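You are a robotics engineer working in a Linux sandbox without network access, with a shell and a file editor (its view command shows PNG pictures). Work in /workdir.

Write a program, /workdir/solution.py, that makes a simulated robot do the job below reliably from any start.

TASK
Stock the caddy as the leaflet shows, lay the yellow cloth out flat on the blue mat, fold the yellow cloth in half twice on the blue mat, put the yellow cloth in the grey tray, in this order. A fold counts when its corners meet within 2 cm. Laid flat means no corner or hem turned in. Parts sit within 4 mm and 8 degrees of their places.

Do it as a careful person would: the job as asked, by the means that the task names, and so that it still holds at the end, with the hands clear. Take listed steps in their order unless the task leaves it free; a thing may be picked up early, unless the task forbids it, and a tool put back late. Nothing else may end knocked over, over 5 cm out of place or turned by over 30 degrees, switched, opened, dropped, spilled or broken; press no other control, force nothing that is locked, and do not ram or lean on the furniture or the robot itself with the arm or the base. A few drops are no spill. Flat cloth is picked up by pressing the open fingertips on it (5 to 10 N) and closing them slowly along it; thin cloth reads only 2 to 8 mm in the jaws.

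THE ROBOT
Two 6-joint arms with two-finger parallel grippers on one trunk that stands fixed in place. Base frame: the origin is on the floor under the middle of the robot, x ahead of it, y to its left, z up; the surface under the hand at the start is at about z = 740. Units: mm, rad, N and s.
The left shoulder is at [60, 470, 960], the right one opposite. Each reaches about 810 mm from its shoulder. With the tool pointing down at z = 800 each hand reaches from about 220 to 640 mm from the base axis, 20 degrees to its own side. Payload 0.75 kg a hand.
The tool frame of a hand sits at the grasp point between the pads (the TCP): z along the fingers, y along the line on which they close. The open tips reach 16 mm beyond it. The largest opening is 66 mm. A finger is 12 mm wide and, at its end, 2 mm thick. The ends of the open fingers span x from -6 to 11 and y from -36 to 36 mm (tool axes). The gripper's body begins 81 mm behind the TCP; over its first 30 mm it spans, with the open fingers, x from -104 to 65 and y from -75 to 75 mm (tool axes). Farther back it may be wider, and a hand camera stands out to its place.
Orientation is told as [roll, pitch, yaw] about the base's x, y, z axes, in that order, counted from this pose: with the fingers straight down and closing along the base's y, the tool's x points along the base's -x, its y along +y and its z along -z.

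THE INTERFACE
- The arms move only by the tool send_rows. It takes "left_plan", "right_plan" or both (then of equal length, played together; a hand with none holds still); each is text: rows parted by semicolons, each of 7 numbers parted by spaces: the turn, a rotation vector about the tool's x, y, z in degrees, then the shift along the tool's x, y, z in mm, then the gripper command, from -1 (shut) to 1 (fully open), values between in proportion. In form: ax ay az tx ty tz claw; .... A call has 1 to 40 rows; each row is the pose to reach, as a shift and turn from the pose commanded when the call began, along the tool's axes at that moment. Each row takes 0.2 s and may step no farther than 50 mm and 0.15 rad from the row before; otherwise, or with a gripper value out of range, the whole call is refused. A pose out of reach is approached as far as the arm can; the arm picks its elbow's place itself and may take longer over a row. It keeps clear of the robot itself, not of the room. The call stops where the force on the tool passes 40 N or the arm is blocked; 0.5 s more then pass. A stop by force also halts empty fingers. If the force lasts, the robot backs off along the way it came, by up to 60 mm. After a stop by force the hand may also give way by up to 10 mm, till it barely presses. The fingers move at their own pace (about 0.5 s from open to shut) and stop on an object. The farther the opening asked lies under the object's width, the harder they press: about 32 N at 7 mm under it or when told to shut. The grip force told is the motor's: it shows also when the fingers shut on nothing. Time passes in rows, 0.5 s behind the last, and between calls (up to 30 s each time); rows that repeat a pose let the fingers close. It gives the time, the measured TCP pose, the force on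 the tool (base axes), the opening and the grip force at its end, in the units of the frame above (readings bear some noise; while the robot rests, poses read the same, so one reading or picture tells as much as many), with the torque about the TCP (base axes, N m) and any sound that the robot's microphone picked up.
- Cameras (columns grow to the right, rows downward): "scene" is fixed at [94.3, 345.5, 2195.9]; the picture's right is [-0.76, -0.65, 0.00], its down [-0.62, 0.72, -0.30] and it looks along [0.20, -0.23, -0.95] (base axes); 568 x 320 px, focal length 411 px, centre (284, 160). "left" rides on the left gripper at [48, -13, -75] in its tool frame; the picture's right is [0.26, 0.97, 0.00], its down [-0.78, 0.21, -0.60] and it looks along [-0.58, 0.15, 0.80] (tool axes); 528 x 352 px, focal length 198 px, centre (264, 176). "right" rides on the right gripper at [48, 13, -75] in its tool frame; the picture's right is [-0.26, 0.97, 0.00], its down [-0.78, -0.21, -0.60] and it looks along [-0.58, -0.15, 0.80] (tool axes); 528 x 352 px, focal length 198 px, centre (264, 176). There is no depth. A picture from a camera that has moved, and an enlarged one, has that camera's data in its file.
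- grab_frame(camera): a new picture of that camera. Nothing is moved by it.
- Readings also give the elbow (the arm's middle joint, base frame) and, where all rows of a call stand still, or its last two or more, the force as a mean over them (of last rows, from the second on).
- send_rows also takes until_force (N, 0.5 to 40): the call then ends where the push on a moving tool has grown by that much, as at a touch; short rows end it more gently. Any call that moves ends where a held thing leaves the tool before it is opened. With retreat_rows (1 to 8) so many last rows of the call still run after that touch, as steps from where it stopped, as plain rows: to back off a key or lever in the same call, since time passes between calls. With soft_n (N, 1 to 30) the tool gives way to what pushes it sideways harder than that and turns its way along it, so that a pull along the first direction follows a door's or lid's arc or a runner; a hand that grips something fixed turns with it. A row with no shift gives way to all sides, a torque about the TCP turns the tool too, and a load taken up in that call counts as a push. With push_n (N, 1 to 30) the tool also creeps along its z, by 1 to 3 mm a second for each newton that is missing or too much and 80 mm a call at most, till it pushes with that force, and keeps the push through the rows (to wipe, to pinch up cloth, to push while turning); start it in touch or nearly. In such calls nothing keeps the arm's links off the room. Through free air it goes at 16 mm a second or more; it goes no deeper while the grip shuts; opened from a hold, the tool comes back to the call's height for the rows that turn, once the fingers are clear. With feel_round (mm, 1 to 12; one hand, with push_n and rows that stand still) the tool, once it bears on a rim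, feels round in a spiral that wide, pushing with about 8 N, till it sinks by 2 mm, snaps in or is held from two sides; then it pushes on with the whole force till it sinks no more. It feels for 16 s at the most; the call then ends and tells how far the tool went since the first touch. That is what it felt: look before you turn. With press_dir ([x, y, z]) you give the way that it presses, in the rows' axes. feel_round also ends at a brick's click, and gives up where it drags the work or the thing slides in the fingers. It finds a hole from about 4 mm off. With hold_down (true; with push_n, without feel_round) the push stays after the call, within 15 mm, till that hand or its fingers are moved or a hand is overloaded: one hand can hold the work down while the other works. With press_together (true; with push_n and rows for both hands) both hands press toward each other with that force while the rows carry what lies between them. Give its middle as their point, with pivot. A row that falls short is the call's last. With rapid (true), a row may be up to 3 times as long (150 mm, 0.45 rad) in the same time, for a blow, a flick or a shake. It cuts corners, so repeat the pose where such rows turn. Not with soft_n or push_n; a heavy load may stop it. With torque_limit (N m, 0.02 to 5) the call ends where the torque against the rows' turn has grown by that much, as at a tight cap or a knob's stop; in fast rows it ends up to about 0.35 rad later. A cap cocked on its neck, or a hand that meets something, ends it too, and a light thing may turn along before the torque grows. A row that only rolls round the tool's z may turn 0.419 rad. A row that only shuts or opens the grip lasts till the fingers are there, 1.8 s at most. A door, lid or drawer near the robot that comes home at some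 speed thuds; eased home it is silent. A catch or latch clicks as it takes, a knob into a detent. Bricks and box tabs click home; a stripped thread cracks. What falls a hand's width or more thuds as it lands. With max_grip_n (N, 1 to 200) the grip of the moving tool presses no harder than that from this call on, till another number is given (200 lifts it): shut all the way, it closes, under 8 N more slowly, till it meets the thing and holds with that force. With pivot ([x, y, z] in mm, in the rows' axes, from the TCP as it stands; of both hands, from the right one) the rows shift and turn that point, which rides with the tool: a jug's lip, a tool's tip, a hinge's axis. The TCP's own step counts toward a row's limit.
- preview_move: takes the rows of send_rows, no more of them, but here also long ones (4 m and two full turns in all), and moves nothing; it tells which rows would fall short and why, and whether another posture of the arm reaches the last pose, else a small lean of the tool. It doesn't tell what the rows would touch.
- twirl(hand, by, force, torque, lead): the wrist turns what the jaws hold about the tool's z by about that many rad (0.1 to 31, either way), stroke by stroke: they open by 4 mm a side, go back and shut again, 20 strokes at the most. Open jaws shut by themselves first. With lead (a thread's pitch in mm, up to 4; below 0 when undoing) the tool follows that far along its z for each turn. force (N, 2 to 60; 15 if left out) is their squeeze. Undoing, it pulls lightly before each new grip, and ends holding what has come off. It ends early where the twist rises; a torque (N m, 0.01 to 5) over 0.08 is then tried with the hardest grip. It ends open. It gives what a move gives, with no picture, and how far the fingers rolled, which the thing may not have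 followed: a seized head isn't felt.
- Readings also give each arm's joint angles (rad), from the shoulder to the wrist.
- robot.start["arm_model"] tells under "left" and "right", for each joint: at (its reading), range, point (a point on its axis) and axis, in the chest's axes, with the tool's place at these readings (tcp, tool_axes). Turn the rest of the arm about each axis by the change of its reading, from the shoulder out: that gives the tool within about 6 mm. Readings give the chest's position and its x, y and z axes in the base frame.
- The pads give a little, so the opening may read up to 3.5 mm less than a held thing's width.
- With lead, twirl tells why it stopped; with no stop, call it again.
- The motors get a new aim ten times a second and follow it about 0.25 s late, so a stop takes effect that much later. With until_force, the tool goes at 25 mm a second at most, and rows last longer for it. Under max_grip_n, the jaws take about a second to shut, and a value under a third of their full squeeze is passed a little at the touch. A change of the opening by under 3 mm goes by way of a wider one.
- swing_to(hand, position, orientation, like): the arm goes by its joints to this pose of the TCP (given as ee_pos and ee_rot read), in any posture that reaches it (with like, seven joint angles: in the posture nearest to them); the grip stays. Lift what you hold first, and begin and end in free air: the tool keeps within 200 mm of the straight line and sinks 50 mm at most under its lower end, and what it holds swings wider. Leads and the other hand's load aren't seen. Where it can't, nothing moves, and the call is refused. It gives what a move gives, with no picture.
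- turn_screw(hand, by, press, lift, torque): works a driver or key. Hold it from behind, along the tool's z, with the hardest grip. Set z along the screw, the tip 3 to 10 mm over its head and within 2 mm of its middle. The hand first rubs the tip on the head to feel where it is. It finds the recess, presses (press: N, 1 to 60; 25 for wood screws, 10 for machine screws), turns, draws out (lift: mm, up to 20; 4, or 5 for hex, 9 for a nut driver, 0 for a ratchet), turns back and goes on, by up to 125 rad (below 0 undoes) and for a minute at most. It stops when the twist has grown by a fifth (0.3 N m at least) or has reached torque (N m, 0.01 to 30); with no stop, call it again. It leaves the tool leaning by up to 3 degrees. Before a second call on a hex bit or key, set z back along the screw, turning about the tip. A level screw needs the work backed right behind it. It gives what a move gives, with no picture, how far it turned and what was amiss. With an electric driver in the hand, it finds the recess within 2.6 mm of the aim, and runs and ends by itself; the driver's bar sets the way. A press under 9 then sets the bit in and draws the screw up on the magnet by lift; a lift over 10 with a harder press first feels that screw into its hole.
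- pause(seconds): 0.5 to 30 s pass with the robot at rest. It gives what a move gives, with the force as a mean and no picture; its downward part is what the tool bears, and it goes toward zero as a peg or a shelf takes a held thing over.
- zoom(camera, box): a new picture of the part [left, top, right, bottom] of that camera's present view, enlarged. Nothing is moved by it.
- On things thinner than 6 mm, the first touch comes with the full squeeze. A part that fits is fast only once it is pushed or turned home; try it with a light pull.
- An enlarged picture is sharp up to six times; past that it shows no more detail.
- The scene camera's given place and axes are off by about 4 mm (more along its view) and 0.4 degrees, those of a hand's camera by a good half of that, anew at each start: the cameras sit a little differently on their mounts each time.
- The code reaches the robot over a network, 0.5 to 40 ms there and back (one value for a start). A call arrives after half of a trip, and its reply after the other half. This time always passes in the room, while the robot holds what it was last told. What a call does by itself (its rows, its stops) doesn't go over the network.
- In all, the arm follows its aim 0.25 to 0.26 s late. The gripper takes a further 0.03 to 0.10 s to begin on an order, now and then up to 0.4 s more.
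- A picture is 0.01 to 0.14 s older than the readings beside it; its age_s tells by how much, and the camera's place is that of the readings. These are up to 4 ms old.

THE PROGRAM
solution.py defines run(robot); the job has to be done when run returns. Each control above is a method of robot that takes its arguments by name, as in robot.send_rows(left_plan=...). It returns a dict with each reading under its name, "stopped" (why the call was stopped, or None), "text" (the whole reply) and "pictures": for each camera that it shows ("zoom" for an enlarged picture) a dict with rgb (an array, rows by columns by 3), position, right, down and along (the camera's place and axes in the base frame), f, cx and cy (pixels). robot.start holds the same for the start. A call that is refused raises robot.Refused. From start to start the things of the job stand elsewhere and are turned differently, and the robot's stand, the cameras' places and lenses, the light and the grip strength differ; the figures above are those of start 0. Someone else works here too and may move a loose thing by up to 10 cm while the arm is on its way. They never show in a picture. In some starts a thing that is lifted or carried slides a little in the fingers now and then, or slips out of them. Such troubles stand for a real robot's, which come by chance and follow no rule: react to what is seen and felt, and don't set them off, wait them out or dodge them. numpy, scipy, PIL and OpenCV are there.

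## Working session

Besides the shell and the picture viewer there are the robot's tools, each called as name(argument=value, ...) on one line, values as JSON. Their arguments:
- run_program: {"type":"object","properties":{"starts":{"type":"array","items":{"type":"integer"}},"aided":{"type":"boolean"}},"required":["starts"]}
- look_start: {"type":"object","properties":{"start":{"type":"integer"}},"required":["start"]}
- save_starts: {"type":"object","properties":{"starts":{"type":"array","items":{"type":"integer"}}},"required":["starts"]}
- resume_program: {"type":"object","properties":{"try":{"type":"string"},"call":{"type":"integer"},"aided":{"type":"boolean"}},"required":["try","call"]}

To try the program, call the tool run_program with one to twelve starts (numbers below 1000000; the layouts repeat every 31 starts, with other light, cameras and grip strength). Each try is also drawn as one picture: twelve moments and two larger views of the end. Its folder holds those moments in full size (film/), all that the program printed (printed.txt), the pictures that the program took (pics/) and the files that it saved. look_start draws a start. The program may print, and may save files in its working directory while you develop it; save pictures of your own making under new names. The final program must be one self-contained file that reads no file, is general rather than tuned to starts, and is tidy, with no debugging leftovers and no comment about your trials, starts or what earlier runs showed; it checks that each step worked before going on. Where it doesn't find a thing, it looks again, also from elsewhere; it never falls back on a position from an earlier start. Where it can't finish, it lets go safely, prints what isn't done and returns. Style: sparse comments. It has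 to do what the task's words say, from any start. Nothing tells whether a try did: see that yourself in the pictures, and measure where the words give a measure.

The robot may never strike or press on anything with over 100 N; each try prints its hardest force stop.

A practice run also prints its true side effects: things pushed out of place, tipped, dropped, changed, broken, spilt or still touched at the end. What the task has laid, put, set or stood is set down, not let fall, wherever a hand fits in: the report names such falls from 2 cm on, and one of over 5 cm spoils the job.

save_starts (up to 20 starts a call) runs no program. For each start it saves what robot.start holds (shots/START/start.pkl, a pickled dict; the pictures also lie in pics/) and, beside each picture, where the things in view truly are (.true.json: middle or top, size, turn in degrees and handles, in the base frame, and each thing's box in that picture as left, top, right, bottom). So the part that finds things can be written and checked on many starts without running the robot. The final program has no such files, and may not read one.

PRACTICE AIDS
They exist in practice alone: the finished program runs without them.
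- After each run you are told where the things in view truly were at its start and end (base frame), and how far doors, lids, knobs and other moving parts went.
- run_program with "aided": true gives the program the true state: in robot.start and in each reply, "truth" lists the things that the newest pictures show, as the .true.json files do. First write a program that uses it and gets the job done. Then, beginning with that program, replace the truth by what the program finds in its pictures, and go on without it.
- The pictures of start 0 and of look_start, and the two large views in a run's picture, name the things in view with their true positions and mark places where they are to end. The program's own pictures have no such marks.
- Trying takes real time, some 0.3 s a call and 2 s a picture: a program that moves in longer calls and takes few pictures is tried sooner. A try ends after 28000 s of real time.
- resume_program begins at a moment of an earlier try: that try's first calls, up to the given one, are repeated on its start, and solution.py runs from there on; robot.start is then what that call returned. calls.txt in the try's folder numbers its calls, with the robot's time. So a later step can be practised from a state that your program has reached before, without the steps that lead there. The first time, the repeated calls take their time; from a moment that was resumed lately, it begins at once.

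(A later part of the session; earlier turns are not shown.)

```bash
cd /workdir && cat src/cloth.py
```

```text
# ---------------------------------------------------------------- the cloth

SIDE = 280.
WING = 15
PRESS = 13.
SLIGHT_TURNS = [(angle, 60 * abs(angle)) for angle in np.arange(-.3, .31, .1)]
DIAGONALS = np.array([[1., 1.], [-1., 1.], [-1., -1.], [1., -1.]])


def turned(points, angle):
    return np.asarray(points, float) @ rot(0, 0, angle)[:2, :2].T


def polygon(corners):
    return np.linspace(corners, np.roll(corners, 1, 0), 6, endpoint=False).reshape(-1, 2)


def line_through(points):
    """A point on the line that fits them, and its direction."""
    return cv2.fitLine(np.float32(points), cv2.DIST_L1, 0, .01, .01).reshape(2, 2).astype(float)[::-1]


def plan_view(view, middle, half):
    """The bench points of a millimetre grid and their colour classes, 0 where they are hidden."""
    steps, world = np.arange(-half, half), view.world
    xy = np.stack(np.meshgrid(steps, steps), -1) + np.round(middle)
    classes = view.read(view.classes, view.project(np.dstack([xy, np.full(xy.shape[:2], MAT_TOP + 3)])))
    for thing in [world.caddy] + world.parts:
        shade = shadow(view.pose()[:3, 3], apply(thing.pose, thing.hull(3)))
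        cv2.fillConvexPoly(classes, cv2.convexHull(np.int32(shade - xy[0, 0])), 0)
    return xy, classes


def shadow(eye, X):
    return eye[:2] + (X - eye)[:, :2] * (eye[2] - TABLE) / np.maximum(eye[2] - X[:, 2:], 5)


class Shape:
    """The cloth's outline on the bench, anticlockwise, a point each millimetre."""

    def __init__(self, views, middle, half):
        classes = 0
        for view in views:
            xy, shown = plan_view(view, middle, half)
            classes = np.where((classes == 0) | (shown & GROUND > 0), shown, classes)
        self.rgb = views[0].read(views[0].rgb, views[0].project(np.dstack([xy, 0 * shown + MAT_TOP + 3])))  # DEV
        mask = np.uint8((classes == YELLOW) & (xy[..., 0] > PLINTH[0] - 46))
        mask = cv2.morphologyEx(mask, cv2.MORPH_CLOSE, np.ones((3, 3), np.uint8))
        contours = cv2.findContours(mask, cv2.RETR_EXTERNAL, cv2.CHAIN_APPROX_NONE)[0]
        contour = max(contours, key=cv2.contourArea, default=None)
        self.origin, self.area = xy[0, 0], 0 if contour is None else cv2.contourArea(contour)
        self.found = self.area > 5000
        if not self.found:
            return
        self.mask = cv2.fillPoly(0 * mask, [contour], 1)
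        u, v = contour[::-1, 0].T
        unseen = cv2.dilate(np.pad(np.uint8(classes == 0)[1:-1, 1:-1], 1, constant_values=1), np.ones((7, 7), np.uint8))
        self.hidden = xy[v, u][unseen[v, u] > 0]
        points = np.mean([np.roll(np.c_[u, v], k, 0) for k in range(-2, 3)], 0) + self.origin
        run = np.r_[0, np.cumsum(norm(np.diff(points, axis=0)))]
        self.points = np.array([np.interp(np.arange(run[-1]), run, c) for c in points.T]).T
        middle, _, angle = cv2.minAreaRect(np.float32(self.points))
        self.middle, self.angle = np.array(middle), wrap(np.radians(angle), np.pi / 2)
        self.ends = (self.points @ turned(DIAGONALS, self.angle).T).argmax(0)
        self.quad = self.points[self.ends]
        self.sides = norm(np.roll(self.quad, -1, 0) - self.quad)

    def point(self, i):
        return self.points[np.asarray(i) % len(self.points)]

    def facing(self, outward):
        """The outline's points in plain view that lie on the side that faces this way."""
        points = self.points[self.inward(np.arange(len(self.points)), 8) @ outward < -.9]
        if len(self.hidden) and len(points):
            points = points[cKDTree(self.hidden).query(points)[0] > 5]
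        return points[points @ outward > (self.points @ outward).max() - 45]

    def corner(self, k):
        """Where the two sides at a corner would meet."""
        i, along = self.ends[k], np.arange(30, 115)
        (p, u), (q, v) = line_through(self.point(i - along)), line_through(self.point(i + along))
        return p + u * ((q - p) @ perp(v)) / (u @ perp(v)) if abs(u @ v) < .6 else self.middle

    def recess(self, k):
        return norm(self.points - self.corner(k)).min()

    def covers(self, xy):
        u, v = np.moveaxis(np.clip(np.int32(xy - self.origin), 0, len(self.mask) - 1), -1, 0)
        return self.mask[v, u] > 0

    def inward(self, i, span=22):
        return turned(unit(self.point(i + span) - self.point(i - span)), np.pi / 2)

    def angles(self, span):
        """The inner angle at each point in degrees, between the points that far before and after it."""
        after, before = (np.roll(self.points, k, 0) - self.points for k in (-span, span))
        return np.degrees(heading(before.T) - heading(after.T)) % 360

    def vertices(self):
        angles = (self.angles(12) + self.angles(25) + self.angles(45)) / 3
        least = np.min([np.roll(angles, k) for k in range(-15, 16)], 0)
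        return np.flatnonzero((angles == least) & (angles < 150))

    def corner_grip(self, i, extra=0.):
        """A narrow pinch takes the top layer alone. Squeezed on the bias, cloth shears instead of rising."""
        angle, inward = self.angles(35)[i], self.inward(i)
        xy = self.point(i) + (np.interp(angle, [45, 80, 105, 130], [17, 17, 17, 15]) + extra) * inward
        opening = min(OPEN, np.interp(angle, [125, 145], [30, 56]) + 2 * extra)
        if 70 < angle < 135:
            return Grip(self, xy, [turned(inward, a) for a in (-.8, .8)], opening)
        return Grip(self, xy, [inward], opening, 1.2)

    def edge_grip(self, i, inward, deep, thickness, slack=.3, erect=1., spare=9.):
        """One finger stands on the bench before the edge; the other, raised by the cloth, gathers it from `deep` within."""
        return Grip(self, self.point(i) + (deep - spare) / 2 * inward, [perp(inward)], deep + spare, slack, thickness * inward, erect)

    def hem_grips(self, i, j, extra=0.):
        WING = PAR['wing']  # DEV
        inward = perp(unit(self.point(j - WING) - self.point(i + WING)))
        return [self.edge_grip(k, inward, 29 + extra, 1.6) for k in (i + WING + int(extra), j - WING - int(extra))]

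    def rucks(self):
        """About how many millimetres a hem is turned in or rucked up."""
        corners = np.array([self.corner(k) for k in range(4)])
        return max((SIDE - 4 - norm(corners - np.roll(corners, 1, 0)).min()) / 2, 1.5 * (SIDE - 3 - self.area ** .5))

    def flaw(self):
        return max(self.rucks(), *map(self.recess, range(4)))

    def hem_likeness(self, i, j):
        """How much the outline from i on to j looks like one whole hem between two corners."""
        chord = self.point(j) - self.point(i)
        between = self.point(np.arange(i, j if j > i else j + len(self.points))) - self.point(i)
        bulge = (between @ -perp(unit(chord))).max()
        short = SIDE - 8 - norm(chord)
        angles = self.angles(25)[[i, j]]
        corners = .3 + .7 * np.exp(-((angles - 90) / np.where(angles > 90, 22, 45)) ** 2)
        return np.exp(-(short / (45 if short > 0 else 18)) ** 2 - (bulge / 30) ** 2) * corners.prod()


class Grip:
    """Where and how wide the fingertips take the cloth; they close across one of `ways`, give or take `slack`."""

    def __init__(self, shape, xy, ways, opening, slack=.45, step=np.zeros(2), erect=1.):
        self.shape, self.xy, self.ways, self.opening = shape, xy, ways, opening
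        self.slack, self.step, self.erect = slack, step, erect


def attitude(T, turn=0.):
    """The tool's yaw and its lean as a level rotation vector, after a further turn about the upright."""
    lean = unit(np.cross(-UP, T[:3, 2])) * np.arccos(np.clip(-T[2, 2], -1, 1))
    return np.array([heading(rot(-lean) @ T[:3, 1]) - np.pi / 2 + turn, *turned(lean[:2], turn)])


def posed(fingertips, angles):
    return drawn_back(pose(fingertips, rot(*angles[1:], 0) @ rot(0, 0, angles[0]) @ DOWN), TIP)


def above(plan, height):
    return {arm: [shifted(T, height * UP)] for arm, (_, T) in plan.items()}


class Handler(Worker):
    """Pinches, carries and lays cloth."""

    def __init__(self, body, world):
        super().__init__(body, world)
        self.arms = [body.left, body.right]

    def travel_both(self, poses, **options):
        for arm in poses:
            arm.trim *= .5
        ways = {arm: self.way_to(arm, T) for arm, T in poses.items()}
        return self.body.follow(ways, **{'speed': 230., **options})

    def out_of_sight(self, arm, area):
        """A pose in which the arm hides little of these bench points from the scene camera."""
        eye = np.array(self.body.robot.start['pictures']['scene']['position'])

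        def cost(T):
            hidden = cKDTree(shadow(eye, np.vstack(arm.shape(T, OPEN)))).query(area)[0] < 45
            return hidden.sum() + norm(T[:3, 3] - arm.goal[:3, 3]) / 200

        places = [arm.shoulder[:2] + distance * toward(np.sign(arm.shoulder[1]) * turn)
                  for turn in np.arange(0, 1.3, .3) for distance in (270, 400, 520)]
        return min((arm.pointing(at(xy, HIGH - 40)) for xy in places if -760 < xy[1] < 850), key=cost)

    def see(self, middle=None, half=290):
        """The cloth's shape, from the scene camera and, where that does not show it, from the hands."""
        world, middle = self.world, self.world.mat.xy if middle is None else middle
        area = middle + np.mgrid[-1:1:11j, -1:1:11j].reshape(2, -1).T * (half - 90)
        self.travel_both({arm: self.out_of_sight(arm, area) for arm in self.arms})
        for wider in (0, 110, 330):
            views = [world.zoom('scene', at(middle, TABLE) + ring(12) * (half + wider))]
            shape = Shape(views, middle, half + wider)
            if shape.found and norm(shape.points - middle).max() < half + wider - 6:
                break
        for arm in self.arms[::-1]:
            if not shape.found or len(shape.hidden) > 3:
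                out = (shape.hidden.mean(0) if shape.found else middle) - arm.shoulder[:2]
                p = at(arm.shoulder[:2] + unit(out) * np.clip(norm(out) - 20, 260, 490), HIGH + 20)
                back = arm.goal
                self.travel(arm, arm.pointing(p, lean=-.2), opening=OPEN)
                views.append(world.look(arm.side))
                shape = Shape(views, middle, half + wider)
                self.travel(arm, back)
        show(self, shape)  # DEV
        if not shape.found:
            raise Failed('the yellow cloth was not found')
        return shape

    @staticmethod
    def apart(poses, gap):
        a, b = (np.vstack(arm.shape(T, gap, 1)) for arm, T in poses.items())
        return cKDTree(a).query(b, distance_upper_bound=60)[0].min()

    def touching(self, grip, yaw, lean):
        z = self.world.ground(grip.xy) + max(10 * np.sin(lean), -6 * np.sin(lean)) + norm(grip.step) / 2
        tilt = rot(at(-perp(grip.step) / grip.opening, 0))
        return drawn_back(pose(at(grip.xy, z), tilt) @ leaning((0, 0, 0), yaw, lean), TIP)

    def pinch_options(self, arm, grip):
        """Poses with both fingertips on the bench that close across the grip, cheapest first."""
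        options, bearing = [], arm.bearing(grip.xy)
        offs, leans = np.arange(-grip.slack, grip.slack + .01, .15), np.arange(-.8, .81, .1)
        for way, side, off, lean in itertools.product(grip.ways, (0, np.pi), offs, leans):
            spin = wrap(heading(way) + side + off - bearing)
            T = self.touching(grip, bearing + spin, lean)
            if arm.reaches(T) and arm.joints(T)[4] > .4 and self.room(arm, T, grip.opening) > 5:
                options.append((T, 4 * abs(off) + 14 * off ** 2 + abs(spin) + (spin / 2) ** 6
                                + grip.erect * (3 * abs(lean) + 10 * lean ** 2)))
        return sorted(options, key=lambda o: o[1])

    def plan_pinch(self, grips):
        """The cheapest way to take the grips, as {arm: (grip, pose)}, with the hands clear of each other."""
        if len(grips) == 1:
            choices = [(cost, {arm: (grips[0], T)}) for arm in self.arms for T, cost in self.pinch_options(arm, grips[0])[:1]]
            return min(choices, key=lambda c: c[0], default=(0, None))[1]
        best, plan = np.inf, None
        for pair in (grips, grips[::-1]):
            chord = unit(pair[0].xy - pair[1].xy)
            options = [self.pinch_options(arm, grip) for arm, grip in zip(self.arms, pair)] if chord[1] > -.3 else [[]]
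            if not all(options):
                continue
            left, right = ([cKDTree(np.vstack(arm.shape(T, grip.opening, 1))) for T, _ in own]
                           for arm, grip, own in zip(self.arms, pair, options))
            costs = np.add.outer(*([cost for _, cost in own] for own in options))
            for i, j in zip(*np.unravel_index(costs.argsort(None)[:6000], costs.shape)):
                if costs[i, j] < best and not left[i].count_neighbors(right[j], 26):
                    best, plan = costs[i, j], {arm: (grip, own[k][0]) for arm, grip, own, k in zip(self.arms, pair, options, (i, j))}
        if plan: note('plan', best, [(a.side, g.xy.round().tolist(), int(np.degrees(wrap(heading(T[:, 1]) - heading(perp(g.ways[0])), np.pi))), int(np.degrees(np.arccos(-T[2, 2] * .99999))), int(g.opening)) for a, (g, T) in plan.items()])  # DEV
        return plan

    def unmoved(self, arm, grip, tolerance):
        """Whether the hand's camera shows the cloth where the scene camera did."""
        xy, classes = plan_view(self.world.look(arm.side), grip.xy, 70)
        wrong = np.uint8(np.where(grip.shape.covers(xy), classes & GROUND > 0, classes == YELLOW))
        note('unmoved', cv2.distanceTransform(wrong, cv2.DIST_L2, 3).max())
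        return cv2.distanceTransform(np.pad(wrong, 1), cv2.DIST_L2, 3).max() < tolerance

    def nip(self, plan):
        """Press the open fingertips on the cloth and close them slowly."""
        body, opening = self.body, max(grip.opening for grip, _ in plan.values())
        body.follow(above(plan, 28), speed=80, opening=opening)
        body.correct(*plan)
        body.follow(above(plan, 2), speed=60)
        body.press(dict.fromkeys(plan, 0 * UP), [(PRESS / 2, opening), (PRESS, opening)])
        for arm in plan:
            arm.goal = shifted(arm.goal, (arm.tool[2, 3] - arm.goal[2, 3]) * UP)
        if not body.jaws(plan, 0, min(9, int(opening / 4.2)), sink=2.):
            note('STOPPED', body.reply['stopped'])
            body.jaws(plan, 0, 3, sink=1.)
        note('nipped', [arm.gap for arm in plan], [(tips(arm.tool) - tips(plan[arm][1])).round().tolist() for arm in plan], [round(float(a.tool[2, 1]), 3) for a in plan])

    def pinch(self, plan, tolerance):
        """Take the cloth at the planned grips and lift it a little. True if every hand caught it."""
        self.travel_both({arm: way[0] for arm, way in above(plan, 55).items()}, opening=OPEN)
        if not all(self.unmoved(arm, grip, tolerance) for arm, (grip, _) in plan.items()):
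            return False
        self.nip(plan)
        down = {arm: [shifted(arm.goal, 4 * UP)] for arm in plan}
        if self.holding(plan):
            self.body.follow({arm: [shifted(arm.goal, 20 * UP)] for arm in plan}, speed=80)
            if self.holding(plan):
                return True
        note('MISSED', [arm.gap for arm in plan])
        self.body.follow(down, speed=80)
        self.release(plan)
        return False

    @staticmethod
    def holding(arms):
        return all(arm.grips and arm.gap < 20 for arm in arms)

    def release(self, arms):
        self.body.jaws(arms, 56, 2, sink=-4.)
        self.body.follow({arm: [arm.within_reach(shifted(arm.goal, 45 * UP))] for arm in arms}, speed=90)

    def stroke(self, shape, corner, outward, deep):
        """Pin the cloth with one fingertip, that deep within a corner, while the other brushes out over it."""
        reach = min(deep + 8, OPEN)
        plan = self.plan_pinch([Grip(shape, corner + (reach / 2 - deep) * outward, [perp(outward)], reach, .3, .06 * reach * outward)])
        for arm, (_, T) in (plan or {}).items():
            slide = T[:3, 1] * np.sign(T[:2, 1] @ outward) * (reach / 2 - 2)
            self.travel_both({arm: shifted(T, 35 * UP - slide)}, opening=4)
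            self.body.correct(arm)
            self.body.move(arm, shifted(T, 2 * UP - slide), speed=60)
            self.body.press({arm: 0 * UP}, [(7, 4)])
            note('stroke', tips(arm.tool) - tips(arm.goal), arm.force)
            self.body.press({arm: 1.2 * slide}, [(7, opening) for opening in np.linspace(4, reach, 9)])
            note('stroked', tips(arm.tool) - tips(arm.goal), arm.force, arm.gap)
            self.body.move(arm, arm.within_reach(shifted(T, 40 * UP)), speed=90)

    def steer(self, paths, wanted, level=None):
        """Poses along the fingertips' paths, as near to the wanted attitudes as reach and room allow."""
        def strain(arm, off):
            T = posed(paths[arm][k], wanted[arm][k] + off)
            q, others = arm.joints(T), {**poses, arm: T}
            excess = [(norm(drawn_back(T, WRIST)[:3, 3] - arm.shoulder) - REACH + 8) / 2, 20 * (.42 - q[4]),
                      20 * (q[4] - 1.9), 20 * (abs(q[3]) - 1.85), 20 * (abs(q[5]) - 2.8), (22 - self.room(arm, T, 20)) / 3,
                      (MAT_TOP + 16 - np.vstack(arm.shape(T, 20, 0)[2:])[:, 2].min()) / 3,
                      (30 - self.apart(others, 20)) / 4 if len(paths) > 1 else 0]
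            if level is not None:
                slope = T[2, 1] * np.sign(T[:2, 1] @ level)
                excess += [20 * (PAR['slope'] - slope), 5 * (slope - PAR['slope'] - .05)]
            return np.square(np.maximum(excess, 0)).sum() + 4 * norm(off) ** 2 + 8 * norm(off - before[arm]) ** 2

        offs, ways = {}, {arm: [] for arm in paths}
        for arm in paths:
            offs[arm] = wrap(attitude(arm.goal) - wanted[arm][0])
        for k in range(len(next(iter(paths.values())))):
            before = dict(offs)
            poses = {arm: posed(paths[arm][k], wanted[arm][k] + offs[arm]) for arm in paths}
            for step, arm in itertools.product((.24, .16, .1, .06, .03), paths):
                offs[arm] = min(offs[arm] + step * np.r_[np.zeros((1, 3)), np.eye(3), -np.eye(3)],
                                key=lambda off: strain(arm, off))
                poses[arm] = posed(paths[arm][k], wanted[arm][k] + offs[arm])
            for arm in paths:
                ways[arm].append(arm.within_reach(poses[arm]))
        note('steer room', [int(min(self.room(a, T, 20) for T in w)) for a, w in ways.items()], 'apart', min(self.apart(dict(zip(ways, Ts)), 20) for Ts in zip(*ways.values())) if len(ways) > 1 else '', 'short', [int(max(norm(tips(T) - p) for T, p in zip(w, paths[a]))) for a, w in ways.items()], 'end', [np.degrees(a).astype(int).tolist() for a in offs.values()])
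        return ways

    def lead(self, paths, turn=0., upright=True, wanted=None, level=None, **options):
        """Lead the fingertips through these points, turning by `turn` in all. False if the cloth got away."""
        wanted = wanted or {arm: [attitude(arm.goal, turn * (k + 1) / len(path)) * [1, not upright, not upright]
                                  for k in range(len(path))] for arm, path in paths.items()}
        done = self.body.follow(self.steer(paths, wanted, level), **options)
        if not done: note('STOPPED', self.body.reply['stopped'], self.body.reply['text'][:150])  # DEV
        return done and self.holding(paths)

    def hoist(self, goals, turn, upright=True):
        """Raise the cloth, and turn it as it goes, till the fingertips are at their goals."""
        now = {arm: tips(arm.goal) for arm in goals}
        begin, end = np.mean(list(now.values()), 0), np.mean(list(goals.values()), 0)
        shares = np.arange(1, 8) / 7
        return self.lead({arm: [begin + (end - begin) * [t ** 2, t ** 2, min(1, 1.25 * t)]
                                + rot(0, 0, turn * t ** 1.5) @ (p - begin) for t in shares]
                          for arm, p in now.items()}, turn, upright, speed=200, rest=3)

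    def stretch(self, most):
        """Part the hands until the cloth between them is taut, and ease it again; how far apart they then are."""
        left, right = (tips(arm.goal) for arm in self.arms)
        middle, along, span, lags = (left + right) / 2, unit(left - right), norm(left - right), []

        def part():
            self.lead({arm: [middle + s * along * span / 2] for arm, s in zip(self.arms, (1, -1))}, speed=60)
            return norm(np.subtract(*(tips(arm.tool) for arm in self.arms)))

        while span < most and self.holding(self.arms):
            span = min(span + 14, most)
            lags.append(span - part())
            if lags[-1] > min(*lags, 2) + 9:
                span -= lags[-1] + 6
                part()
                break
        note('stretch', span, np.array(lags))
        return span

    def shake(self, arms):
        if np.random.rand() > PAR['shake']: return note('shake', 0)  # DEV
        self.body.play({arm: [(shifted(arm.aim, [-back, 0, 0]), arm.opening) for back in (80, 0, 90, 0, 70, 10, 35, 10, 0, 0, 0)]
                        for arm in arms}, rapid=True)
        note('shake', 1, self.body.reply['stopped'])

    def lay(self, ends, way, length, run):
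        """Trail the hanging cloth along `way`, touching down over `run`, till the fingertips are just above their ends."""
        track = [(47 - run - length, length + 14), (47 - length, length - 28),
                 *((lead - share * length, share * length) for lead, share in ((21, .7), (23, .45), (24, .25))), (0, 24)]
        paths = {arm: [at(end + s * way, MAT_TOP + z) for s, z in track] for arm, end in ends.items()}
        return (self.lead({arm: [(tips(arm.goal) + path[0]) / 2 + 10 * UP, path[0] + 15 * UP] for arm, path in paths.items()}, speed=160)
                and self.lead(paths, speed=130))

    def put_down(self, arms):
        """Bring whatever the hands still hold down to the mat, and let go."""
        high = [arm for arm in arms if tips(arm.goal)[2] > MAT_TOP + 36]
        holders = [arm for arm in high if arm.grips]
        if high: note('PUT DOWN', [(a.side, a.gap) for a in high])  # DEV
        for arm in high:
            if not arm.grips:
                self.release([arm])
                self.travel(arm, arm.pointing(at(arm.shoulder[:2] + [300, 0], HIGH)))
        if holders:
            middle = np.mean([tips(arm.goal) for arm in holders], 0)
            track = [at(self.world.mat.xy + [-60, -30], middle[2]), at(self.world.mat.xy + [70, -50], MAT_TOP + 25)]
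            self.lead({arm: [p + tips(arm.goal) - middle for p in np.linspace(*track, 4)] for arm in holders})
        shut = [arm for arm in arms if arm.opening < 3]
        if shut:
            self.release(shut)


class Spreader(Handler):
    def __init__(self, body, world):
        super().__init__(body, world)
        self.centre, self.angle = self.site(polygon(DIAGONALS * SIDE / 2), SLIGHT_TURNS,
                                            [[(130, 130 * s), (-190, 130 * s)] for s in (1, -1)])
        self.held = []

    def site(self, rim, angles, wrists, strict=1.):
        """The middle and turn for cloth with this rim: on the mat, clear of caddy and tray, these wrists in reach."""
        world, steps, choices = self.world, np.arange(-150, 151, 6), []
        middles = np.stack(np.meshgrid(steps, steps), -1).reshape(-1, 1, 2) + world.mat.xy
        for angle, cost in angles:
            xy = middles + turned(rim, angle)
            cost = (cost + 3 * strict * np.maximum(world.mat.beyond(xy).max(1) + 18, 0)
                    + np.maximum(90 - world.caddy.beyond(xy).min(1), 0) ** 2 / 60
                    + np.maximum(35 - world.tray.beyond(xy).min(1), 0) ** 2 / 20 + norm(middles[:, 0] - [400, -30]) / 30)
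            for arm, places in zip(self.arms, wrists):
                xy = middles + turned(places, angle)
                cost += (np.maximum(norm(xy - arm.shoulder[:2]) - 550, 0) ** 2 / 400
                         + np.maximum(PLINTH[0] + 64 - xy[..., 0], 0) ** 2 / 60
                         + np.maximum(70 - world.caddy.beyond(xy), 0) ** 2 / 100).sum(1)
            choices.append((cost.min(), middles[cost.argmin(), 0], angle))
        note('site', *min(choices, key=lambda c: c[0]))
        return min(choices, key=lambda c: c[0])[1:]

    def trail(self, plan):
        """Lift the cloth by one point, shake it and lay it out on the mat behind that point."""
        (arm,), length = plan, 1.33 * SIDE
        way = unit([.45, -1]) if arm is self.body.right else unit([1, .25])
        end = self.centre + way * (205 if arm is self.body.right else 185)
        turn = np.clip(wrap(heading(-way) - heading(sum(plan[arm][0].ways))), -1.5, 1.5)
        self.held = [end]
        if self.hoist({arm: at(self.centre + [20, -20], MAT_TOP + length + 30)}, turn):
            self.shake(plan)
            self.lay({arm: end}, way, length, 55)

    def spread(self, plan, most, inward=None):
        """Lift the cloth by two points, draw it taut, shake it and lay it on the mat.

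        Held by a hem, it must trail on its inward side, or that hem ends turned in."""
        chord, mat = np.subtract(*(grip.xy for grip, _ in plan.values())), self.world.mat
        if inward is None:
            end, angle = self.site(polygon([(0, 200), (-230, 0), (0, -200)]), SLIGHT_TURNS, [[(0, 185)], [(0, -185)]], .1)
            way = toward(angle)
        else:
            angle = self.angle
            way = toward(angle) * np.sign(perp(chord) @ inward)
            end = self.centre + way * (SIDE / 2 - 28)
        along = perp(toward(angle))
        if self.hoist(dict.fromkeys(plan, at([self.centre[0] + 15, end[1]], MAT_TOP + SIDE + 60)), wrap(heading(along) - heading(chord))):
            span = self.stretch(most)
            length = np.interp(span, [150, 250, 370], [SIDE + 25, SIDE - 14, .75 * SIDE]) if most else SIDE - 28
            first = mat.xy[0] - 205 if way[0] > 0 else min(mat.xy[0] + 160, 600)
            ends = {arm: end + s * along * span / 2 for arm, s in zip(self.arms, (1, -1))}
            self.held = list(ends.values())
            if self.holding(plan):
                self.shake(plan)
                self.lay(ends, way, length, np.clip(abs(end[0] - first) - length + 47, 45, 130))

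    def moves(self, shape, weights):
        """What is worth lifting, the most promising first: a hem, a long chord or a single tip, and its outline points."""
        rated, share, vertices = [], shape.area / SIDE ** 2, shape.vertices()
        fresh = {i: .7 if any(norm(shape.point(i) - p) < 60 for p in self.held) else 1 for i in vertices}
        for i, j in itertools.permutations(vertices, 2):
            span = norm(shape.point(i) - shape.point(j))
            if share > .36:
                rated.append((shape.hem_likeness(i, j) * fresh[i] * fresh[j], 'hem', [i, j]))
            if i < j and span > 240 and share < .72:
                rated.append((.1 * span / 400, 'chord', [i, j]))
        for i in vertices:
            merit = 300 + norm(shape.point(i) - shape.middle) - shape.angles(25)[i]
            rated.append((merit * fresh[i] / (8e3 if share < .72 else 8e4), 'tip', [i]))
        rated.sort(key=lambda move: -move[0] * weights[move[1]])
        note('moves', [(round(float(r[0]), 2), r[1], int(norm(shape.point(r[2][0]) - shape.point(r[2][-1])))) for r in rated[:3]], list(weights.values()))
        return [move[1:] for move in rated]

    def next_move(self, shape, weights, misses):
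        extra, wide, moves = min(5 * misses, 12), shape.area > .72 * SIDE ** 2, self.moves(shape, weights)
        for kind, points in moves[misses // 2:] + moves:
            if kind == 'hem' and wide:
                plan = self.plan_pinch(shape.hem_grips(*points, extra))
            else:
                plan = self.plan_pinch([shape.corner_grip(i, extra + 3 * (kind == 'tip')) for i in points])
            if plan:
                inward = perp(np.subtract(*shape.point(points[::-1]))) if kind == 'hem' else None
                return kind, plan, (0 if wide else 1.35 * SIDE, inward)
        raise Failed('the hands cannot get at the cloth')

    def well_placed(self, shape):
        return (self.world.mat.beyond(shape.quad).max() < 4 and abs(shape.angle) < .4
                and self.plan_pinch(shape.hem_grips(*shape.ends[1:3])))

    def smooth_corners(self, shape):
        blunt = [k for k in range(4) if shape.recess(k) > 7]
        for k in blunt:
            self.stroke(shape, shape.corner(k), unit(shape.corner(k) - shape.middle), max(40, 2 * shape.recess(k) + 14))
        return self.see() if blunt else shape

    def flatten(self, shape):
        best, misses, near_flat = 0, 0, 0
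        for _ in range(PAR['rounds']):
            tell_flaw(self, shape)  # DEV
            limit = min(7 + 3 * near_flat, 16)
            if shape.rucks() < limit and self.well_placed(shape):
                before = shape  # DEV
                shape = self.smooth_corners(shape)
                if shape is not before: note('DO', 'stroke'); tell_flaw(self, shape)  # DEV
                if shape.flaw() < limit + 1:
                    return shape
            if not .65 * best < shape.area < min(1.1 * best, .75 * SIDE ** 2):
                best, weights = shape.area, dict(hem=1., chord=1., tip=1.)
            kind, plan, how = self.next_move(shape, weights, misses)
            if not self.pinch(plan, 60 if misses else 22):
                misses += 1
            else:
                note('DO', kind)
                misses, near_flat = 0, near_flat + (shape.rucks() < 25)
                weights[kind] *= .3
                if kind == 'tip':
                    best = 0
                    self.trail(plan)
                else:
                    self.spread(plan, *how)
                self.put_down(plan)
            shape = self.see()
        raise Failed('the cloth could not be laid flat')
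```

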